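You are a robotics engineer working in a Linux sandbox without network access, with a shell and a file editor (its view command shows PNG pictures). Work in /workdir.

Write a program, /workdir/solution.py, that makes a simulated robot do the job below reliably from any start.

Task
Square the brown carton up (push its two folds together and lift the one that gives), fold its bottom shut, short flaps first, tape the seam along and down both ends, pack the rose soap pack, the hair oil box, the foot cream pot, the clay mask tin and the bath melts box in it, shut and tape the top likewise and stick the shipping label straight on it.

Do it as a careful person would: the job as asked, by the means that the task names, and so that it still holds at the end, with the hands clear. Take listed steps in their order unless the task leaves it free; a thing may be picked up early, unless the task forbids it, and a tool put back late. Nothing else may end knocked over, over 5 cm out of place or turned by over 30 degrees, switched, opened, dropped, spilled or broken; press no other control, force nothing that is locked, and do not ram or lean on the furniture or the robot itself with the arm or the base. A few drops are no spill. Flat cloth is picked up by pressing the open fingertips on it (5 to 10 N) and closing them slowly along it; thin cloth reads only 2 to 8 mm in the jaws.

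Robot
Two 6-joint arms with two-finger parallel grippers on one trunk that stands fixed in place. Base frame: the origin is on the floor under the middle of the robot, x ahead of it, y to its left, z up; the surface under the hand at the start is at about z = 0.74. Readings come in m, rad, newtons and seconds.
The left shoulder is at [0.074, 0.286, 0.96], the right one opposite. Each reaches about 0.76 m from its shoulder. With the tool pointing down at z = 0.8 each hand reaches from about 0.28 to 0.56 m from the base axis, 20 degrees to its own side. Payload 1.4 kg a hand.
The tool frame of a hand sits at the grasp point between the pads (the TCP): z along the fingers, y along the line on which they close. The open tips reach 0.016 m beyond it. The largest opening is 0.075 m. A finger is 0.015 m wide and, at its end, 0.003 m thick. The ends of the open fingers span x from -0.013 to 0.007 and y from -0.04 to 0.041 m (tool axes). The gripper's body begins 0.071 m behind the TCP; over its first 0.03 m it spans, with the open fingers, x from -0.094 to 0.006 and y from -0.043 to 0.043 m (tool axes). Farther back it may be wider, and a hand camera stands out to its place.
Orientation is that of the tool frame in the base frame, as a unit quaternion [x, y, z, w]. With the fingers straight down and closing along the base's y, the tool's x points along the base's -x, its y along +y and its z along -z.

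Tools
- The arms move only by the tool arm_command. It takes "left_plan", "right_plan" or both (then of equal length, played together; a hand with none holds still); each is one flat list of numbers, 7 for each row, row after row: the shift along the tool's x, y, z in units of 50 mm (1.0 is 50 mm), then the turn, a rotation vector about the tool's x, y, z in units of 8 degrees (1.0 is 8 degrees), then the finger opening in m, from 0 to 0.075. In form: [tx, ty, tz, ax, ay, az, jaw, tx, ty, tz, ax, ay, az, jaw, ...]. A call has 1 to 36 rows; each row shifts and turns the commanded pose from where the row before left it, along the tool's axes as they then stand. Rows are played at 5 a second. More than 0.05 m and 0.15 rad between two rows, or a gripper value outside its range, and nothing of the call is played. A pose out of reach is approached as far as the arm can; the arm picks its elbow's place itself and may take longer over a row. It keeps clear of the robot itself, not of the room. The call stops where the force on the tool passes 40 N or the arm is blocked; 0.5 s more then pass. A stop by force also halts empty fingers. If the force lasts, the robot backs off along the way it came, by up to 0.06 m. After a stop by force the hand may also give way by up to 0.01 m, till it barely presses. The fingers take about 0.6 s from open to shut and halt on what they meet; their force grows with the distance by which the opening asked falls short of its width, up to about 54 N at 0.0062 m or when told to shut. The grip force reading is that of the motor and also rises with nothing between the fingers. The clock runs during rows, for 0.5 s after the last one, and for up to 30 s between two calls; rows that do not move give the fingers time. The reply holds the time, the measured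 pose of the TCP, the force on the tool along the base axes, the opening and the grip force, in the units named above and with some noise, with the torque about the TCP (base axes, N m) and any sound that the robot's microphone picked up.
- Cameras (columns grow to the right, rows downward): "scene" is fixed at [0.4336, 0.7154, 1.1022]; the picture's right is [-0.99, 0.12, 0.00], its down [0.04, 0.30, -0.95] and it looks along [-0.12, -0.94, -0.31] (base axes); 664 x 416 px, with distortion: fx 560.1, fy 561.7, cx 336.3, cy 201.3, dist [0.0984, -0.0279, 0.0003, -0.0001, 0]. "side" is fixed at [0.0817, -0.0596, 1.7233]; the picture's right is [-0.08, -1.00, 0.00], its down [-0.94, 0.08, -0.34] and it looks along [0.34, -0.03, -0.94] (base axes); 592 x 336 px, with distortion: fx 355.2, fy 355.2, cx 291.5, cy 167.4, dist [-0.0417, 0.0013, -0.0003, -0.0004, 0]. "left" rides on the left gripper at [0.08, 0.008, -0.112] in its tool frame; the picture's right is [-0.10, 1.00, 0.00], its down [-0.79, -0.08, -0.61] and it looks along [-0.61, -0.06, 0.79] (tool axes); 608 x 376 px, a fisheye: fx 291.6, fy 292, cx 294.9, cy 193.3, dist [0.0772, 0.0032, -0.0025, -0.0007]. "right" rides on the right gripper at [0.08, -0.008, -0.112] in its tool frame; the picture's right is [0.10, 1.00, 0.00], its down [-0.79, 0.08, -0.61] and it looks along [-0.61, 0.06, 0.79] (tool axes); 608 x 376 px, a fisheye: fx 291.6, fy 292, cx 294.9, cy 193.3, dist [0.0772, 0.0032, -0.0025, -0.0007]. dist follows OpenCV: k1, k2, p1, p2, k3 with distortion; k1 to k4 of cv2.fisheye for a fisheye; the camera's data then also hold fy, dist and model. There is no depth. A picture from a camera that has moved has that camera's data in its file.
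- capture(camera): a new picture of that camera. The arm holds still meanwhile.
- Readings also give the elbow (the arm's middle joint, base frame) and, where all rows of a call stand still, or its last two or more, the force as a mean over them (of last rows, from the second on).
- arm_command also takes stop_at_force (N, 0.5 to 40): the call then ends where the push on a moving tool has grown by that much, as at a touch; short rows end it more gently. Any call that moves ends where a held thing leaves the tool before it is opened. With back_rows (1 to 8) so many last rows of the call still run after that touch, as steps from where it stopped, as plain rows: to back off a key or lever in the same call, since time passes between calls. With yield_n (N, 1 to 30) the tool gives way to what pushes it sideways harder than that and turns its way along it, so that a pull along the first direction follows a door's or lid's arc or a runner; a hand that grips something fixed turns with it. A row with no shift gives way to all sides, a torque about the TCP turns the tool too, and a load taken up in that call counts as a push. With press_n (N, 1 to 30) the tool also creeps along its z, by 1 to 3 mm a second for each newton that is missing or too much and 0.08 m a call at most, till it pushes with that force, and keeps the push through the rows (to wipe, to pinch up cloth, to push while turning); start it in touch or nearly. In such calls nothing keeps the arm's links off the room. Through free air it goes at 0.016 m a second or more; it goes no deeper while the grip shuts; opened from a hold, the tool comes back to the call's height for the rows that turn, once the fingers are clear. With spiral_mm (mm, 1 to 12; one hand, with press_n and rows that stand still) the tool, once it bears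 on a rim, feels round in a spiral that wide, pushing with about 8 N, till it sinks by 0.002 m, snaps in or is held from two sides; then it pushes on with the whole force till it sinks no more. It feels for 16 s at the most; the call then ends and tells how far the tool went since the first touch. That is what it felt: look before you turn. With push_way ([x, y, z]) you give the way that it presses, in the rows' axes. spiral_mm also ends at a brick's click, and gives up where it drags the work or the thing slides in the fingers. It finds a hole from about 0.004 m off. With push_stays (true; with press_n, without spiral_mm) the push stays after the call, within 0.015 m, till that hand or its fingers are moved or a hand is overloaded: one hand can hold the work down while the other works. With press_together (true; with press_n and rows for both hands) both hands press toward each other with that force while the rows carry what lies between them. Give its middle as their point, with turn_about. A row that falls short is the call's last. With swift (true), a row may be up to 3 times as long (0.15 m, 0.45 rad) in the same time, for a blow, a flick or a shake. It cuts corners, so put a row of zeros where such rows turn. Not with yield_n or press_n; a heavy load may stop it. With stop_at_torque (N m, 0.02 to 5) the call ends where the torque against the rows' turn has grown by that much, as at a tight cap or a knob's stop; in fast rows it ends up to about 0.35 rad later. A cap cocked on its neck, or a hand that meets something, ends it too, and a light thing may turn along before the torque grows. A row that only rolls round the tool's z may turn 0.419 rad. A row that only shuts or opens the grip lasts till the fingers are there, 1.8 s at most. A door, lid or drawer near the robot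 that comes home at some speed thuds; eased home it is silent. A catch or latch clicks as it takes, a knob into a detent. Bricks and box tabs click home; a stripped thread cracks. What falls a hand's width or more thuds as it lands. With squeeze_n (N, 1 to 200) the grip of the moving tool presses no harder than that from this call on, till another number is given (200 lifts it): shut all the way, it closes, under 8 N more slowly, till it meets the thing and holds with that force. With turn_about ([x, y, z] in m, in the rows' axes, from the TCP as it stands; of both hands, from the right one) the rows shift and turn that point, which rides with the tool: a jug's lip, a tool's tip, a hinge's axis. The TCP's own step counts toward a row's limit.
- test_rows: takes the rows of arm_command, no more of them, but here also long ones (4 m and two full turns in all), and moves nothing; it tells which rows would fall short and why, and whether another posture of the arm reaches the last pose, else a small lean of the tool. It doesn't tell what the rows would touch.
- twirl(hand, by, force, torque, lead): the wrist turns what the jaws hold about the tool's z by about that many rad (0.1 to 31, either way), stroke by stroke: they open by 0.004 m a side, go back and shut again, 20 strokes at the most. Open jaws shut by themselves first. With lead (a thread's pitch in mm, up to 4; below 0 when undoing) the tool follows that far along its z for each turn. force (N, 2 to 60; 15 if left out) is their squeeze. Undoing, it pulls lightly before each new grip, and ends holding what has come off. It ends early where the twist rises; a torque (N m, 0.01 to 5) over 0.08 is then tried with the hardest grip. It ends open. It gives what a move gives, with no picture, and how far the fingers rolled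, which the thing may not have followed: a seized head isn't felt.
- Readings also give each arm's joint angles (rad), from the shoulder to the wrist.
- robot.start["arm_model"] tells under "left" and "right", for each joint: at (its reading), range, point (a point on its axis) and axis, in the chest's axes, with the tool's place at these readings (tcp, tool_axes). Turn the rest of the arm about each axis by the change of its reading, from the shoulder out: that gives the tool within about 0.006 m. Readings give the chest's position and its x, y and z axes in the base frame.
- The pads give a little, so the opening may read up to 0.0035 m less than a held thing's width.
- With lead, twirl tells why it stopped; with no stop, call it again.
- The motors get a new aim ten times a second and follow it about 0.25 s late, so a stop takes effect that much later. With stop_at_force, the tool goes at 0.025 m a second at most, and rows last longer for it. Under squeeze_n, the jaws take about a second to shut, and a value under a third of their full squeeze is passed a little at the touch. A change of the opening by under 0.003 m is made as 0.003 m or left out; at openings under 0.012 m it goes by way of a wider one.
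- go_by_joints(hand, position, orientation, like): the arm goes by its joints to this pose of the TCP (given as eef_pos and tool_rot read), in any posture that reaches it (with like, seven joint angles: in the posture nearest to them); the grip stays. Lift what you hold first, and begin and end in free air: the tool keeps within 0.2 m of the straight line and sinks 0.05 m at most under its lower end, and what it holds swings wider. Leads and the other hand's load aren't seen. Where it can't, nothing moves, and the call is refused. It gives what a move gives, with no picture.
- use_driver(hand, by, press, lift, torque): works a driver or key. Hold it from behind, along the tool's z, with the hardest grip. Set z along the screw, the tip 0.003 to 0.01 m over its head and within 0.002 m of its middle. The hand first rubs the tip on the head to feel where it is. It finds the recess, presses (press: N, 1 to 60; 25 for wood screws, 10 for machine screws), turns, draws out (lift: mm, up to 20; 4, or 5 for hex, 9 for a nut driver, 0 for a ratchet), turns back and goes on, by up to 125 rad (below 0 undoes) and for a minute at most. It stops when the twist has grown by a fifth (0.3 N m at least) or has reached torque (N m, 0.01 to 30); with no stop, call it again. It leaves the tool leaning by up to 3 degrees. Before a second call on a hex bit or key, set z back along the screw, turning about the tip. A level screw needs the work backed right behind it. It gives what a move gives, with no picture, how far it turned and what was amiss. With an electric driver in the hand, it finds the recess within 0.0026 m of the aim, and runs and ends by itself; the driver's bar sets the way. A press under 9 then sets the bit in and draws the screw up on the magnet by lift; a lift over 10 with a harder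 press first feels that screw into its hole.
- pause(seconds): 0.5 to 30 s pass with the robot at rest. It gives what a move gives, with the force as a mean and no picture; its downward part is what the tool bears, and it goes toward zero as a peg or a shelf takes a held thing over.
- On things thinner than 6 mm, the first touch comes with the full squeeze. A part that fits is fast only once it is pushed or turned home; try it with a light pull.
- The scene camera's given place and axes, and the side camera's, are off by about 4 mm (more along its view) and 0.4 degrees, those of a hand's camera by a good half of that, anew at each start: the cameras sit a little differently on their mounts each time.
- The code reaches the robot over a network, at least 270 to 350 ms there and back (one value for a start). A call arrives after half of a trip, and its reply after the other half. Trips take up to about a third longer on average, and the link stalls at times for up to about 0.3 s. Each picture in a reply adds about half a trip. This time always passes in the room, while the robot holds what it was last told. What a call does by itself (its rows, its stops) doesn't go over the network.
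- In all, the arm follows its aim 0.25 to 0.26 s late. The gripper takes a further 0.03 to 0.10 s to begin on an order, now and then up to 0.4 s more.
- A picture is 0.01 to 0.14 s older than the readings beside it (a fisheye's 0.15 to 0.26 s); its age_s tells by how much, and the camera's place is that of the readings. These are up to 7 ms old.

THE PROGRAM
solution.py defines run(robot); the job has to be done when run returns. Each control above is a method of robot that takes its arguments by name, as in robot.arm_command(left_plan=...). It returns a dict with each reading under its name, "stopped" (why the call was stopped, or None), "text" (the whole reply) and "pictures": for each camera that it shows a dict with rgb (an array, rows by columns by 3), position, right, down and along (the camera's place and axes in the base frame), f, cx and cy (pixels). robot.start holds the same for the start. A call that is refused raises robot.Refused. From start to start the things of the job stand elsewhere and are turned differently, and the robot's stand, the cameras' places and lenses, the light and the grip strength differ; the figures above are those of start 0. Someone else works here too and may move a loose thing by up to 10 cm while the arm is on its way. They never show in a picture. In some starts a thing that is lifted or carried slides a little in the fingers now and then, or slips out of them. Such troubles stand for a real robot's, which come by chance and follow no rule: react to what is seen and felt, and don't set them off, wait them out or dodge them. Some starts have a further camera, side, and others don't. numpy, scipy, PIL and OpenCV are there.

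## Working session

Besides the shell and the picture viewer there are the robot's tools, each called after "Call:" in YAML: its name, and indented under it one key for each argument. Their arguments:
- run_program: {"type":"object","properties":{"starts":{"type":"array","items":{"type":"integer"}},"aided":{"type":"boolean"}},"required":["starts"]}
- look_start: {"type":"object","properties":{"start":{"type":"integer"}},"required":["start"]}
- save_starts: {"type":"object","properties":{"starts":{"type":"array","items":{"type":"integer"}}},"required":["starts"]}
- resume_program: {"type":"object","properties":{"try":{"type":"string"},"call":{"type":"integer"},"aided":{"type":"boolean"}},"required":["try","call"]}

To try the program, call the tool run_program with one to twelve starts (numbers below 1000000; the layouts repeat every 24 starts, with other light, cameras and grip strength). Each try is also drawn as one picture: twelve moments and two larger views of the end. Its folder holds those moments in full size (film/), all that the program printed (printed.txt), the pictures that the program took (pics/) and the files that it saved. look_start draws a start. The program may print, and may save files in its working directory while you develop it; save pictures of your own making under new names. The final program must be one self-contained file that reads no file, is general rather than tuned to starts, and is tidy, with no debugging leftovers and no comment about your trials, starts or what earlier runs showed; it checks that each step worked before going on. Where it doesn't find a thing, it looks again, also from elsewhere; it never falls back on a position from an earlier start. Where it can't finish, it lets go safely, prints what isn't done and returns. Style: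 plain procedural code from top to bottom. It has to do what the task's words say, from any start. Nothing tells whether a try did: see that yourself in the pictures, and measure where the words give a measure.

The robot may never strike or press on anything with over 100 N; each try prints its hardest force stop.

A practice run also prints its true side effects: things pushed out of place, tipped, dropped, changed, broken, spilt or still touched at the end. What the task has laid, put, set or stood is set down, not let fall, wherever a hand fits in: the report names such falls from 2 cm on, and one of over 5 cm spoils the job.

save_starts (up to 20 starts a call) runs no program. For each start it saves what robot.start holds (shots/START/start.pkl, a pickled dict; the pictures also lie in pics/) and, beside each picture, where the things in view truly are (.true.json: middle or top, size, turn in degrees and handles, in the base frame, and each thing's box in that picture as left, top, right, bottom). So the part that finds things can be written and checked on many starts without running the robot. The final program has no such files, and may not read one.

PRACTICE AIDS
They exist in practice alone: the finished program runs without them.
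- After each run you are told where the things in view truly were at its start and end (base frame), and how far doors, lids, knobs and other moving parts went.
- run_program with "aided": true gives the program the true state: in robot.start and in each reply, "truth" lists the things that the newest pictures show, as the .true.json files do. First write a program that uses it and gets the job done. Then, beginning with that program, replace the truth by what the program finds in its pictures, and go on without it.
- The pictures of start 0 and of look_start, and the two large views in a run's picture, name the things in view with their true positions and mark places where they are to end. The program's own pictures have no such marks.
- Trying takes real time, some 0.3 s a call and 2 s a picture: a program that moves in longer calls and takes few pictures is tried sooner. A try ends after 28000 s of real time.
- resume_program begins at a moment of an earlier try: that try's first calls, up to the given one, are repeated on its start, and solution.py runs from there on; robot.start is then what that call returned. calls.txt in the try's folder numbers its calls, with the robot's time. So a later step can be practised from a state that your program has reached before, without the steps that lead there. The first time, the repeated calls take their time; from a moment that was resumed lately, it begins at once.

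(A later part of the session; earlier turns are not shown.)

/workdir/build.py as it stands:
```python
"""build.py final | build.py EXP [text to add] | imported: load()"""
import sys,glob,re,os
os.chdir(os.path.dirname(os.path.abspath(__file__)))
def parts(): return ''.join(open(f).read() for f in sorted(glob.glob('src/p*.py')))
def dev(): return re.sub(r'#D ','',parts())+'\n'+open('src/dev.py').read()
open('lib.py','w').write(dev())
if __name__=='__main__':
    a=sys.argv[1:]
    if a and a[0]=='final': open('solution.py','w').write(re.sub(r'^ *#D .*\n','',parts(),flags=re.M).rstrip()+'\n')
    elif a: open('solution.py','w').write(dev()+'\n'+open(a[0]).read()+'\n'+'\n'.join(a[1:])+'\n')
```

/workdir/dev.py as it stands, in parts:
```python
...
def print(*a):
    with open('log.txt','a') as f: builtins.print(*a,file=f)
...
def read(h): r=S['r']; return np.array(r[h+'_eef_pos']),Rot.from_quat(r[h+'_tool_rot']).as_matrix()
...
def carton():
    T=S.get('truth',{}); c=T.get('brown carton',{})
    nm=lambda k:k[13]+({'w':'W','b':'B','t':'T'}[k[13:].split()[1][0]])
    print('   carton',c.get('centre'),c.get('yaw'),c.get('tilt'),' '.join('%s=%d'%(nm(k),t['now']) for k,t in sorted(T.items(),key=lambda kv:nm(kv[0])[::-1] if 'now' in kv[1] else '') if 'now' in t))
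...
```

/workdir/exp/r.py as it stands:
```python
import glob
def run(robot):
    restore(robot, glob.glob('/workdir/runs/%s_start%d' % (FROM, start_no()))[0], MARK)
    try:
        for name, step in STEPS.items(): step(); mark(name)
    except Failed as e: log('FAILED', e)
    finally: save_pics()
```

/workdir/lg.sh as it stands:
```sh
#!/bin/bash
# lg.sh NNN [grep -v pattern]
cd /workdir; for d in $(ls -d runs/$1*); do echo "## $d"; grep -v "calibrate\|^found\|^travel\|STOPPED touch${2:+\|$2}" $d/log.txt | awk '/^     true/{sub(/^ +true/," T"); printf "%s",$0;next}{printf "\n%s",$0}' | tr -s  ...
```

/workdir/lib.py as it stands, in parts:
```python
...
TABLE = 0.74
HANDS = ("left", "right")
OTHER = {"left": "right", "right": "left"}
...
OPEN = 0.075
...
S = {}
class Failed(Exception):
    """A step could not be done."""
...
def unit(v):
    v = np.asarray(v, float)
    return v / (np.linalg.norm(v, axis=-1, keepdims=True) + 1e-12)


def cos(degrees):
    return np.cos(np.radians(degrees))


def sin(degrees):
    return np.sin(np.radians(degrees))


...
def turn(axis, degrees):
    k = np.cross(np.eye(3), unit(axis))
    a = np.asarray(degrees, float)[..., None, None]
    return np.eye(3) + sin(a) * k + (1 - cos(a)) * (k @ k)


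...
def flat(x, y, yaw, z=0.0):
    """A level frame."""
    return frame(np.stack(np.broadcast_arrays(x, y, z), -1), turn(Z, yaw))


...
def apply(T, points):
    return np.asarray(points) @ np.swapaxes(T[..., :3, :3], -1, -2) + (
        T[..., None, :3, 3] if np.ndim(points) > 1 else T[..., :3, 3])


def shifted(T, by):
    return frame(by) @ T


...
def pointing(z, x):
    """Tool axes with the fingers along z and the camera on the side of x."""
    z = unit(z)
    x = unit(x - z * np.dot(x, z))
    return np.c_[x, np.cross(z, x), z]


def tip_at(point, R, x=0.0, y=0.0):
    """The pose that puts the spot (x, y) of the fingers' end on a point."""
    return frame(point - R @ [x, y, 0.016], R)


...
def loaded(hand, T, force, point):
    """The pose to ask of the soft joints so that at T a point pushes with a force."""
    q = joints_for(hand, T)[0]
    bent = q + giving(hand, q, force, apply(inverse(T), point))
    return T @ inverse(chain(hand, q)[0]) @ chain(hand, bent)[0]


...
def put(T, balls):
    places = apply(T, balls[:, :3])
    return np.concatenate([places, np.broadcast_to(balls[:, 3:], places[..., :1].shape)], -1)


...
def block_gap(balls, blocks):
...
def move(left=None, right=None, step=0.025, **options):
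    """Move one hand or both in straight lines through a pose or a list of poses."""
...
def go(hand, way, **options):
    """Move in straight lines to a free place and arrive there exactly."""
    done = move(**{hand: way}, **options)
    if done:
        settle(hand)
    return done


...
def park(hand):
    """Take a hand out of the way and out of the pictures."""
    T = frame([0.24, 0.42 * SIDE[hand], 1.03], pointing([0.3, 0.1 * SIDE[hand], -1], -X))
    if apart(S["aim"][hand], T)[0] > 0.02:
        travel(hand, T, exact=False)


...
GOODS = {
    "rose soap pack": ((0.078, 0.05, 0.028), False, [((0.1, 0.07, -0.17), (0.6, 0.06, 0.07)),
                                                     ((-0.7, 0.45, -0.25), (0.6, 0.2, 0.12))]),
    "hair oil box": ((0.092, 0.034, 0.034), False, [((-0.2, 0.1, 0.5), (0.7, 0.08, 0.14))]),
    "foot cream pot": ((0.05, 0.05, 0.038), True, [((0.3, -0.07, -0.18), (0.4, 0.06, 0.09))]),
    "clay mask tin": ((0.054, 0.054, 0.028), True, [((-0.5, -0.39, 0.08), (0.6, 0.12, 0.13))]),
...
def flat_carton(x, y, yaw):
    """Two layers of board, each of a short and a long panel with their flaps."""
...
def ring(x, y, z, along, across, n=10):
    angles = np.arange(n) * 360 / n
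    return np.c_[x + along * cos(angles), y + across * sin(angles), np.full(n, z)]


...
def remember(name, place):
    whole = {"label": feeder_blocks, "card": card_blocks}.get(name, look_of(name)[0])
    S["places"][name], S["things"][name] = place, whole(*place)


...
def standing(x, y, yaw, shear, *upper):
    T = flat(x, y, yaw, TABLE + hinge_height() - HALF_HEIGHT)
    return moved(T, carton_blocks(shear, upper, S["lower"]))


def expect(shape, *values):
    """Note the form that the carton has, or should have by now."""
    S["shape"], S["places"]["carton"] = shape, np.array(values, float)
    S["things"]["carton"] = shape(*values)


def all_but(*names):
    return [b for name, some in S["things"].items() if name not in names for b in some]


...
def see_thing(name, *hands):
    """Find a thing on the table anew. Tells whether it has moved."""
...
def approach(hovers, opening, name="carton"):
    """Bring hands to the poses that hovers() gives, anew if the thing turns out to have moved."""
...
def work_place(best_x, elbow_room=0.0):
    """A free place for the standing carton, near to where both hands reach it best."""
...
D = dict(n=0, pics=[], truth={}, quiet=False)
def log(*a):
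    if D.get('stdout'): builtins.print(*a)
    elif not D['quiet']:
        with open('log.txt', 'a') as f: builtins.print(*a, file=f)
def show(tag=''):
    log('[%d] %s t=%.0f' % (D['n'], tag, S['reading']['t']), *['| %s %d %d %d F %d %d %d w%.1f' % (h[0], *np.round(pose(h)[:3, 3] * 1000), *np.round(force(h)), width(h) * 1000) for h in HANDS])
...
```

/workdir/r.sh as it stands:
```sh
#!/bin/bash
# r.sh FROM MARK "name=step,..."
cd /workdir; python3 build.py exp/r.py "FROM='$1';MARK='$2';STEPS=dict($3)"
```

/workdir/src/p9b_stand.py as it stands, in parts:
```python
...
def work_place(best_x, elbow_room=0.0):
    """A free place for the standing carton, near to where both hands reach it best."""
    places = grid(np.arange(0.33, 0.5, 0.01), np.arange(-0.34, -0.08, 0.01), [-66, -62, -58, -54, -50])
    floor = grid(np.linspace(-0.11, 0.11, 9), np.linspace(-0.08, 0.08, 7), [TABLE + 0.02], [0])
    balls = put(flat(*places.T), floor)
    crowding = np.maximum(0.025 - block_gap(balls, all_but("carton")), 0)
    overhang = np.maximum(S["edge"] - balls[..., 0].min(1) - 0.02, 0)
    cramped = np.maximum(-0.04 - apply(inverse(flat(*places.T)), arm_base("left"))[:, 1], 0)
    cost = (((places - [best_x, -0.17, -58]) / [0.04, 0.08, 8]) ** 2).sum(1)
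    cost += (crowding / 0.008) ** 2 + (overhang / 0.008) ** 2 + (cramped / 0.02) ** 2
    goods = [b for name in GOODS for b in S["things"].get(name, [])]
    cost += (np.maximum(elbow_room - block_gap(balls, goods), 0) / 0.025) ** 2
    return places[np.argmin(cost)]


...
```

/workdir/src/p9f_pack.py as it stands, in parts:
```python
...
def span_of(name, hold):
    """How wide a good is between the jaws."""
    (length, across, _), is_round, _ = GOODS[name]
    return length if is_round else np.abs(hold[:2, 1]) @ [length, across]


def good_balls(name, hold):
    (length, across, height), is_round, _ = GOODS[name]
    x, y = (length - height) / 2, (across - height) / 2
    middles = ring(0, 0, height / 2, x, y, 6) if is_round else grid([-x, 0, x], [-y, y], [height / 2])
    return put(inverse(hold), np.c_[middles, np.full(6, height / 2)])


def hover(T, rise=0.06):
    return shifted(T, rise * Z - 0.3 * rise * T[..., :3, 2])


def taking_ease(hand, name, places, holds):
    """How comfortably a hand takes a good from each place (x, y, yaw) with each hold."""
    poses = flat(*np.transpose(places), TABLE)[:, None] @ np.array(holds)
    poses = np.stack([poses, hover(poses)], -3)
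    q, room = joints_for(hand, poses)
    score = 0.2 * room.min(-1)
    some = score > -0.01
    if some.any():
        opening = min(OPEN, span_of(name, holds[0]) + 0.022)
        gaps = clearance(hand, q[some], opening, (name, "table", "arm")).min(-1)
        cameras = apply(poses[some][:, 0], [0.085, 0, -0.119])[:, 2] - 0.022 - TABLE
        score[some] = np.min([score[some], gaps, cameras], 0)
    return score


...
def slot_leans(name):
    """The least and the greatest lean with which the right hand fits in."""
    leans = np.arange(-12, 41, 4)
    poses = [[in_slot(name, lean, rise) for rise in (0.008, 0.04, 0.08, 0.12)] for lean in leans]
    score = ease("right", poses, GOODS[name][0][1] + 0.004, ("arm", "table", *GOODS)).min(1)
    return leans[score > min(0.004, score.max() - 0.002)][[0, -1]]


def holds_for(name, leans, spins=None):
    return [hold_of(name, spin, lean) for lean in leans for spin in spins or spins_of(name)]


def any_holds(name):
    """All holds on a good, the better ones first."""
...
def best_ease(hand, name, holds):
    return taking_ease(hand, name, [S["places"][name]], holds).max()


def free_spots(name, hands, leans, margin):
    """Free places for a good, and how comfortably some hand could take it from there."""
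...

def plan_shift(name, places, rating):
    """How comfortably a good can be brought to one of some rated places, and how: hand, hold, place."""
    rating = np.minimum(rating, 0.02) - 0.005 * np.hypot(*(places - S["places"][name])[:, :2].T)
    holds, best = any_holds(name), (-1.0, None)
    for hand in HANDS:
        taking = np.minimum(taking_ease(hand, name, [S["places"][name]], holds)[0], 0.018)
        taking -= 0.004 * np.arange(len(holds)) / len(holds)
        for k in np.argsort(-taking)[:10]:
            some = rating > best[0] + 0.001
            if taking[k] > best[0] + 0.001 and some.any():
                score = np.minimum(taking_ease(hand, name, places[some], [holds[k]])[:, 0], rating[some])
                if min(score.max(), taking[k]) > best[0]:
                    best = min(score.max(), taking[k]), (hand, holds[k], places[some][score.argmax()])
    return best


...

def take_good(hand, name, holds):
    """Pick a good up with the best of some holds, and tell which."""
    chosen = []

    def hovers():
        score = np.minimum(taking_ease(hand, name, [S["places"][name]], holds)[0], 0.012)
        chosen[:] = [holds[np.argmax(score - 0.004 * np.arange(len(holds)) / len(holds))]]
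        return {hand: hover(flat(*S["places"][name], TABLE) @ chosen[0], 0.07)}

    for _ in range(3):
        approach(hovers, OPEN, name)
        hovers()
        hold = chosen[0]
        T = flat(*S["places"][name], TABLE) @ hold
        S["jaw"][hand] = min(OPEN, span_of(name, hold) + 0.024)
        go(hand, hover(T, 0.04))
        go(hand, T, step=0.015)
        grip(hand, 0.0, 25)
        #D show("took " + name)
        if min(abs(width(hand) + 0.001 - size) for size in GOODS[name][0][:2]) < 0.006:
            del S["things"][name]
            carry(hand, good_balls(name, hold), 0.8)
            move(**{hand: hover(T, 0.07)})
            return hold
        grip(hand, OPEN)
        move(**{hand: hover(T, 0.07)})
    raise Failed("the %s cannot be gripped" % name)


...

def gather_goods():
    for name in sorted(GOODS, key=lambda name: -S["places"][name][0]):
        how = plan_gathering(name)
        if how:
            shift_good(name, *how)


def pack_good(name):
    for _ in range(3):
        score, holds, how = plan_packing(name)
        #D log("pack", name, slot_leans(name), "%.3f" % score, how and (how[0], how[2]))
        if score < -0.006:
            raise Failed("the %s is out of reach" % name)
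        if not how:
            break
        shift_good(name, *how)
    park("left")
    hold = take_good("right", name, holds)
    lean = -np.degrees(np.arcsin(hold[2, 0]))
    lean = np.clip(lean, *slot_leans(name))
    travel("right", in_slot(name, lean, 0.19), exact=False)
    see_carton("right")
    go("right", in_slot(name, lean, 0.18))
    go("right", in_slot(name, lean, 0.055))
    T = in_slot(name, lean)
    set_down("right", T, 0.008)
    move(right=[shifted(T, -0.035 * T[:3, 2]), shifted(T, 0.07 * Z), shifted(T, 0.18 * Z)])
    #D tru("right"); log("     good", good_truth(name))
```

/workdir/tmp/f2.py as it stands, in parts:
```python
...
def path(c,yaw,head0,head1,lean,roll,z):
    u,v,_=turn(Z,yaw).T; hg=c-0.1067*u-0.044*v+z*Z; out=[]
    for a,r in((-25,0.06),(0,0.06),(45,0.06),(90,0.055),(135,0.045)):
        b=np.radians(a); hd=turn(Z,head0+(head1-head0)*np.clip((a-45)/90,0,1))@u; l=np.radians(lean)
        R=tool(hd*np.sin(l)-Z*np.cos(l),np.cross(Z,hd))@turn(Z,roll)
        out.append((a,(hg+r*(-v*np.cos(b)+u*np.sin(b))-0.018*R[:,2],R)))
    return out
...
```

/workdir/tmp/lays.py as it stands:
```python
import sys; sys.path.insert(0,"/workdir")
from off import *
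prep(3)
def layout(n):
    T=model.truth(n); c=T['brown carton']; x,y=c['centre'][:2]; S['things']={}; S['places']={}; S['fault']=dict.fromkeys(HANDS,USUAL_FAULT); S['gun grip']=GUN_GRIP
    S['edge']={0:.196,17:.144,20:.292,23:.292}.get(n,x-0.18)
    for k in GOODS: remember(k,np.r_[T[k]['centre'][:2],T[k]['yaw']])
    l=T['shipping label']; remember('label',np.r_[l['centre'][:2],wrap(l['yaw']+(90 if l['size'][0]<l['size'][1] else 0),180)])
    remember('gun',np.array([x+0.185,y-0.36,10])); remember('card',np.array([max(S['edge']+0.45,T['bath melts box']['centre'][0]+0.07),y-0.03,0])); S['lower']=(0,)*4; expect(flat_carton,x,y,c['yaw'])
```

```bash
cd /workdir; python3 - <<'E'
p='src/p9f_pack.py'; s=open(p).read()
i=s.index('def plan_shift'); j=s.index('def take_good')
s=s[:i]+'''def plan_shift(name, places, rating, holds, opening=None):
    """How comfortably a good can be brought to one of some rated places, and how: hand, hold, place."""
    rating = np.minimum(rating, 0.02) - 0.005 * np.hypot(*(places - S["places"][name])[:, :2].T)
    best = (-1.0, None)
    for hand in HANDS:
        taking = taking_ease(hand, name, [S["places"][name]], holds, opening)[0].clip(max=0.018)
        taking -= 0.004 * np.arange(len(holds)) / len(holds)
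        for k in np.argsort(-taking)[:10]:
            some = rating > best[0] + 0.001
            if taking[k] > best[0] + 0.001 and some.any():
                score = taking_ease(hand, name, places[some], [holds[k]], opening)[:, 0]
                score = np.minimum(score, rating[some])
                if min(score.max(), taking[k]) > best[0]:
                    best = min(score.max(), taking[k]), (hand, holds[k], places[some][score.argmax()])
    return best


def plan_drag(name):
    """As plan_shift, for a fingertip that draws a good over the table to where it can be gripped."""
    here, top = S["places"][name], GOODS[name][0][2]
    ways = np.vstack([ring(0, 0, 0, far, far, 16) for far in (0.035, 0.06, 0.09)])
    passing = flat(*(here + np.linspace(0.4, 1, 4)[:, None, None] * ways).T, TABLE)
    places = here + ways[block_gap(put(passing, good_balls(name, np.eye(4))), all_but(name)).min(1) > 0.004]
    if not len(places):
        return -1.0, None
    rating = np.max([taking_ease(hand, name, places, any_holds(name)).max(1) for hand in HANDS], 0)
    holds = [flat(0, 0, spin) @ tip_at((top + 0.005) * Z, pointing(sin(lean) * X - cos(lean) * Z, -X) @ turn(Z, roll))
             for roll in (0, 60, -60) for lean in (25, 45, 58) for spin in range(0, 360, 20)]
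    return plan_shift(name, places, rating, holds, 0.0)


def plan_bringing(name, spots):
    """A shift of a good to one of some spots or, if that is too tight, a drag: ease, step and how."""
    score, how = plan_shift(name, *spots, any_holds(name))
    if score < 0.003:
        dragged, way = plan_drag(name)
        if dragged > score + 0.002:
            return dragged, drag_good, way
    return score, shift_good, how


def plan_gathering(name):
    """The step that a good needs now, if it would be hard to reach beside the open carton."""
    things, place = dict(S["things"]), S["places"]["carton"]
    S["lower"] = (90, 90, 90, 90)
    future = standing(*work_place(0.42, 0.08), 90, 0, -40, 0, -40)
    S["things"] = {key: things[key] for key in things if key not in GOODS} | {"carton": future}
    spots = None
    if max(best_ease(hand, name, any_holds(name)) for hand in HANDS) < 0.008:
        S["things"] = things | {"carton": future + flat_carton(*place[:3])}
        spots = free_spots(name, HANDS, (15, 35), 0.045)
    S["things"], S["lower"] = things, (0, 0, 0, 0)
    return plan_bringing(name, spots) if spots else (0.0, None, None)


def packing_holds(name):
    least, most = slot_leans(name)
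    return holds_for(name, (*np.linspace(least, most, 3)[[1, 0, 2]], most + 6, least - 6))


def plan_packing(name):
    """How comfortably a good can be taken for packing, and the step that it needs first."""
    best = best_ease("right", name, packing_holds(name)), None, None
    if best[0] < 0.008:
        other = plan_bringing(name, free_spots(name, ["right"], slot_leans(name), 0.03))
        if other[0] > best[0] + 0.002:
            return other
    return best


'''+s[j:]
s=s.replace('def taking_ease(hand, name, places, holds):','def taking_ease(hand, name, places, holds, opening=None):').replace('''        opening = min(OPEN, span_of(name, holds[0]) + 0.022)
''','''        opening = min(OPEN, GOODS[name][0][1] + 0.02) if opening is None else opening
''')
i=s.index('def gather_goods'); j=s.index('    park("left")\n    hold =')
s=s[:i]+'''def drag_good(name, hand, hold, place):
    way = place - S["places"][name]
    park(OTHER[hand])
    approach(lambda: {hand: hover(flat(*S["places"][name], TABLE) @ hold)}, 0.0, name)
    T = flat(*S["places"][name], TABLE) @ hold
    go(hand, shifted(T, 0.006 * Z))
    tip = apply(T, 0.016 * Z)
    move(**{hand: [loaded(hand, T, -8 * Z, tip),
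                   loaded(hand, shifted(T, way), 3 * unit(way) - 8 * Z, tip + way)]}, step=0.008)
    #D show("dragged")
    move(**{hand: [shifted(T, way + 0.01 * Z), hover(shifted(T, way))]})
    remember(name, S["places"][name] + way)
    see_thing(name, hand)


def gather_goods():
    """Bring the goods that the standing carton would cut off to better places."""
    for name in sorted(GOODS, key=lambda name: -S["places"][name][0]):
        for _ in range(3):
            score, step, how = plan_gathering(name)
            #D step and log("gather", name, "%.3f" % score, step.__name__, how and (how[0], how[2]))
            if not how or score < 0:
                break
            step(name, *how)


def pack_good(name):
    for _ in range(4):
        score, step, how = plan_packing(name)
        #D log("pack", name, slot_leans(name), "%.3f" % score, how and (step.__name__, how[0], how[2]))
        if score < -0.006:
            raise Failed("the %s is out of reach" % name)
        if not how:
            break
        step(name, *how)
'''+s[j:].replace('take_good("right", name, holds)','take_good("right", name, packing_holds(name))')
open(p,'w').write(s)
E
python3 build.py; cat > tmp/t5.py <<'E'
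import sys; sys.path.insert(0,"/workdir/tmp")
from lays import *
D['stdout']=0; D['quiet']=1
S['weight']={}; S['held']=dict.fromkeys(HANDS)
for n in map(int,sys.argv[1:]):
    layout(n); t0=time.time(); r=[]
    for k in sorted(GOODS,key=lambda k:-S['places'][k][0]):
      for _ in range(3):
        sc,step,how=plan_gathering(k)
        if step: r.append('%s:%s %s %d %s'%(step.__name__[0].upper(),k.split()[1][:3],how[0][0],1000*sc,how[2][:2].round(2)))
        if not how or sc<0: break
        remember(k,how[2])
    w=work_place(0.42,0.08); S['lower']=(90,)*4; expect(standing,*w,90,0,-36,0,-36); r.append(str(w))
    for k in GOODS:
        for _ in range(3):
            sc,step,how=plan_packing(k); r.append('%s%d%s'%(k.split()[1][:3]+' ' if not _ else '',sc*1000,step.__name__[0].upper()+how[0][0] if how else ''))
            if not how: break
            remember(k,how[2])
        del S['things'][k]
    print(n,*r,'%.0fs'%(time.time()-t0),flush=True)
E
(python3 tmp/t5.py $(seq 0 11) > tmp/o1 &  python3 tmp/t5.py $(seq 12 23) > tmp/o2; wait); cat tmp/o1 tmp/o2 | tr -s ' '
```

```text
0 [ 0.39 -0.23 -58. ] soa 15 oil 15Sr 26 cre 23 mas 32 mel 17Sr 32 6s
1 D:mel r 16 [ 0.67 -0.16] [ 0.42 -0.22 -58. ] soa 18Sl 32 oil 17Sl 22 cre 21 mas 15Sl 32 mel 16Sr 32 8s
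2 [ 0.42 -0.28 -58. ] soa 10Sl 32 oil 16Sl 26 cre 27 mas 15Sl 32 mel 32 6s
3 [ 0.41 -0.18 -58. ] soa 32 oil 18Sl 32 cre 32 mas 16 mel 14Sl 27 5s
4 D:mel r 16 [ 0.68 -0.11] [ 0.41 -0.32 -58. ] soa 31 oil 15Sl 25 cre 32 mas 16 mel 17Sr 21 9s
5 [ 0.42 -0.26 -58. ] soa 18 oil 16Sl 32 cre 32 mas 31 mel 12 3s
6 [ 0.45 -0.24 -58. ] soa 20 oil 15Sl 28 cre 22 mas 16Sl 15 mel 32 4s
7 S:soa r 4 [0.34 0.1 ] [ 0.43 -0.23 -58. ] soa 30 oil 18Sl 32 cre 9 mas 19 mel 16Sr 32 5s
8 D:mel l 16 [0.69 0.12] [ 0.41 -0.18 -58. ] soa 23 oil 17Dl 17Sl 32 cre 32 mas 10 mel 14Sl 24 6s
9 D:oil l 11 [ 0.63 -0.03] [ 0.42 -0.2 -58. ] soa 18Sl 26 oil 9Sl 29 cre 32 mas 24 mel 26 4s
10 D:mel r 17 [ 0.58 -0.15] D:mel r 17 [ 0.58 -0.19] [ 0.39 -0.22 -58. ] soa 15Sl 20 oil 16 cre 32 mas 20 mel 16Sr 31 7s
11 [ 0.42 -0.2 -58. ] soa 32 oil 19 cre 24 mas 17Sl 32 mel 16Sl 26 5s
12 [ 0.41 -0.21 -58. ] soa 32 oil 13 cre 32 mas 28 mel 17Sr 30 4s
13 S:cre r 17 [ 0.3 -0.05] [ 0.43 -0.22 -58. ] soa 17Sl 32 oil 17Sl 26 cre 19 mas 32 mel 6Sr 32 10s
14 [ 0.41 -0.24 -58. ] soa 17Sl 32 oil 17Sl 32 cre 30 mas 32 mel 32 4s
15 D:cre l 17 [ 0.24 -0.02] [ 0.38 -0.26 -54. ] soa 10 oil 10 cre 20 mas 32 mel 24 6s
16 [ 0.41 -0.18 -58. ] soa 18Sl 32 oil 17Sl 30 cre 32 mas 11 mel 17Sr 32 5s
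17 S:mas r 15 [0.45 0.13] [ 0.36 -0.29 -58. ] soa 18Sl 23 oil 32 cre 8 mas 17Sl 32 mel 17Sr 23 11s
18 [ 0.42 -0.26 -58. ] soa 26 oil 17 cre 28 mas 23 mel 18 2s
19 [ 0.43 -0.28 -58. ] soa 31 oil 16Sl 24 cre 14 mas 18 mel 9Sr 23 5s
20 [ 0.41 -0.19 -58. ] soa 13 oil 18Sl 28 cre 32 mas 18Sl 32 mel 17Sl 32 4s
21 [ 0.41 -0.18 -58. ] soa 21 oil 17Sl 32 cre 32 mas 32 mel 17Sl 32 5s
22 S:mel r 17 [0.41 0.13] D:oil l 15 [0.5 0.12] [ 0.42 -0.26 -58. ] soa 17Sl 31 oil 17Sl 32 cre 15 mas 14 mel 32 8s
23 [ 0.44 -0.3 -58. ] soa 32 oil 15Sl 32 cre 15 mas 20 mel 28 4s
```

```bash
cd /workdir; sed -i 's/np.arange(-0.34, -0.08, 0.01)/np.arange(-0.3, -0.08, 0.01)/' src/p9b_stand.py; ./r.sh 071 oil "pot=lambda:pack_good('foot cream pot'),tin=lambda:pack_good('clay mask tin'),melts=lambda:pack_good('bath melts box'),short=fold_spread_flaps,long=fold_long_flaps,hold=hold_seam"
```

```text
(no output)
```

Call:
resume_program:
  try: "071_start6"
  call: 485
  aided: true

```text
start 6: the program ran to its end; ended at 895 s after 27 calls; force stops 0; side effects: order cream on the floor; picture: runs/073_start6/film.png
truly, at the start (base frame, m): brown carton middle [0.525, -0.155, 0.742], turned -90.0 degrees; rose soap pack middle [0.443, 0.167, 0.754], turned 77.0 degrees; brown carton inside top [0.483, -0.155, 0.818], turned -90.0 degrees; hair oil box middle [0.535, 0.183, 0.757], turned 78.0 degrees; foot cream pot middle [0.4, -0.02, 0.759], turned -7.0 degrees; clay mask tin middle [0.543, 0.063, 0.754], turned 20.0 degrees; bath melts box middle [0.421, 0.079, 0.758], turned 4.0 degrees; shipping label middle [0.64, 0.115, 0.815], turned -90.0 degrees; purple face cloth middle [0.452, 0.385, 0.768], its own corners [[0.475, 0.497, 0.743], [0.511, 0.38, 0.745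], [0.418, 0.271, 0.743], [0.516, 0.402, 0.786]], 21% lying open; brown carton left bottom flap middle [0.443, -0.125, 0.748], turned to 0.0 degrees (shut 90.0, open 0.0); brown carton front bottom flap middle [0.439, -0.155, 0.742], turned to 0.0 degrees (shut 90.0, open 0.0); brown carton back bottom flap middle [0.439, -0.305, 0.751], turned to 0.0 degrees (shut 90.0, open 0.0); brown carton left wall middle [0.525, -0.125, 0.748], turned to 2.0 degrees (shut 90.0, open 0.0); brown carton right bottom flap middle [0.443, -0.335, 0.744], turned to -0.0 degrees (shut 90.0, open 0.0); brown carton back wall middle [0.525, -0.305, 0.751], turned to 178.0 degrees (shut 90.0, open 0.0); brown carton left top flap middle [0.607, -0.125, 0.748], turned to 0.0 degrees (shut 90.0, open 0.0)
truly, at the end (base frame, m): brown carton middle [0.495, -0.141, 0.79], turned -56.0 degrees; rose soap pack middle [0.491, -0.212, 0.761], turned -56.0 degrees; brown carton inside top [0.431, -0.184, 0.748], turned -56.0 degrees; hair oil box middle [0.439, -0.131, 0.764], turned 124.0 degrees; foot cream pot middle [0.304, 1.0, 0.025], turned -94.0 degrees; clay mask tin middle [0.543, 0.063, 0.754], turned 20.0 degrees; bath melts box middle [0.421, 0.079, 0.758], turned 4.0 degrees; shipping label middle [0.64, 0.115, 0.815], turned -90.0 degrees; brown carton back top flap middle [0.373, -0.231, 0.876], turned to 3.0 degrees (shut 90.0, open 0.0); brown carton back wall middle [0.371, -0.232, 0.79], turned to 92.6 degrees (shut 90.0, open 0.0); brown carton left top flap middle [0.356, -0.076, 0.86], turned to -47.3 degrees (shut 90.0, open 0.0); brown carton right top flap middle [0.508, -0.295, 0.863], turned to -41.1 degrees (shut 90.0, open 0.0); brown carton right wall middle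 [0.493, -0.275, 0.79], turned to 87.4 degrees (shut 90.0, open 0.0); brown carton back bottom flap middle [0.403, -0.211, 0.742], turned to 90.0 degrees (shut 90.0, open 0.0); brown carton left wall middle [0.373, -0.098, 0.79], turned to 87.4 degrees (shut 90.0, open 0.0); brown carton right bottom flap middle [0.47, -0.244, 0.745], turned to 89.8 degrees (shut 90.0, open 0.0)
truly, parts that move: brown carton left bottom flap turns from 90 (shut) to 0 (open) degrees: 0 at the start, 0 to 89.7 on the way, 89.7 at the end; brown carton front bottom flap turns from 90 (shut) to 0 (open) degrees: 0 at the start, 0 to 90.1 on the way, 90.1 at the end; brown carton back bottom flap turns from 90 (shut) to 0 (open) degrees: 0 at the start, 0 to 90 on the way, 90 at the end; brown carton left wall turns from 90 (shut) to 0 (open) degrees: 2 at the start, 2 to 87.4 on the way, 87.4 at the end; brown carton right bottom flap turns from 90 (shut) to 0 (open) degrees: -0 at the start, -0 to 89.8 on the way, 89.8 at the end; brown carton back wall turns from 90 (shut) to 0 (open) degrees: 178 at the start, 92.6 to 178 on the way, 92.6 at the end; brown carton left top flap turns from 90 (shut) to 0 (open) degrees: 0 at the start, -47.3 to 0 on the way, -47.3 at the end; brown carton front top flap turns from 90 (shut) to 0 (open) degrees: -1.4 at the start, -1.4 to -1.4 on the way, -1.4 at the end
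```

```bash
cd /workdir; N=90 ./lg.sh 073
```

```text
## runs/073_start6

pack foot cream pot [24 24] 0.014 ('drag_good', 'left', array([ 0.336, 0.044, -0. ]))
 seen foot cream pot [ 0.399 -0.015 0. ] 0.44 err 0 0 yaw 7.0
 seen foot cream pot [ 0.399 -0.015 0. ] 0.45 err 0 0 yaw 7.0
[494] dragged t=876 | l 309 76 764 F 1 -1 -3 w0.0 | r 240 -421 1033 F 0 -1 1 w41.8
 [495] heard: thud
 seen foot cream pot [ 0.372 0.007 -0. ] 0.12 err 74 -909 yaw 4.0
 seen foot cream pot [ 0.373 -0.024 -0. ] 0.17 err 75 -940 yaw 4.0
choose left viewing [ 0. 0. 35.] ease 0.033
 seen foot cream pot [0.372 0.004 0. ] 0.18 err 68 -996 yaw 4.0
 seen foot cream pot [ 0.373 -0.023 -0. ] 0.23 err 69 -1023 yaw 4.0
choose left viewing [ 0. 0. 35.] ease 0.033
 seen foot cream pot [0.373 0.006 0. ] 0.07 err 69 -994 yaw 4.0
 seen foot cream pot [ 0.411 0.125 -0. ] 0.11 err 107 -875 yaw 4.0
choose left viewing [ 0. 0. 35.] ease 0.026
 [507] left hand out of reach, approached as far as the arm can: row 3 (row 3: the arm would meet the robot's body; short by 0.024 m and 0.052 rad)
 [509] left hand out of reach, approached as far as the arm can: row 1 (row 1: the arm would meet the robot's body; short by 0.011 m and 0.017 rad)
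 [511] left hand out of reach, approached as far as the arm can: row 1 (row 1: the arm would meet the robot's body; short by 0.006 m and 0.017 rad)
FAILED the left arm is held up on its way
```

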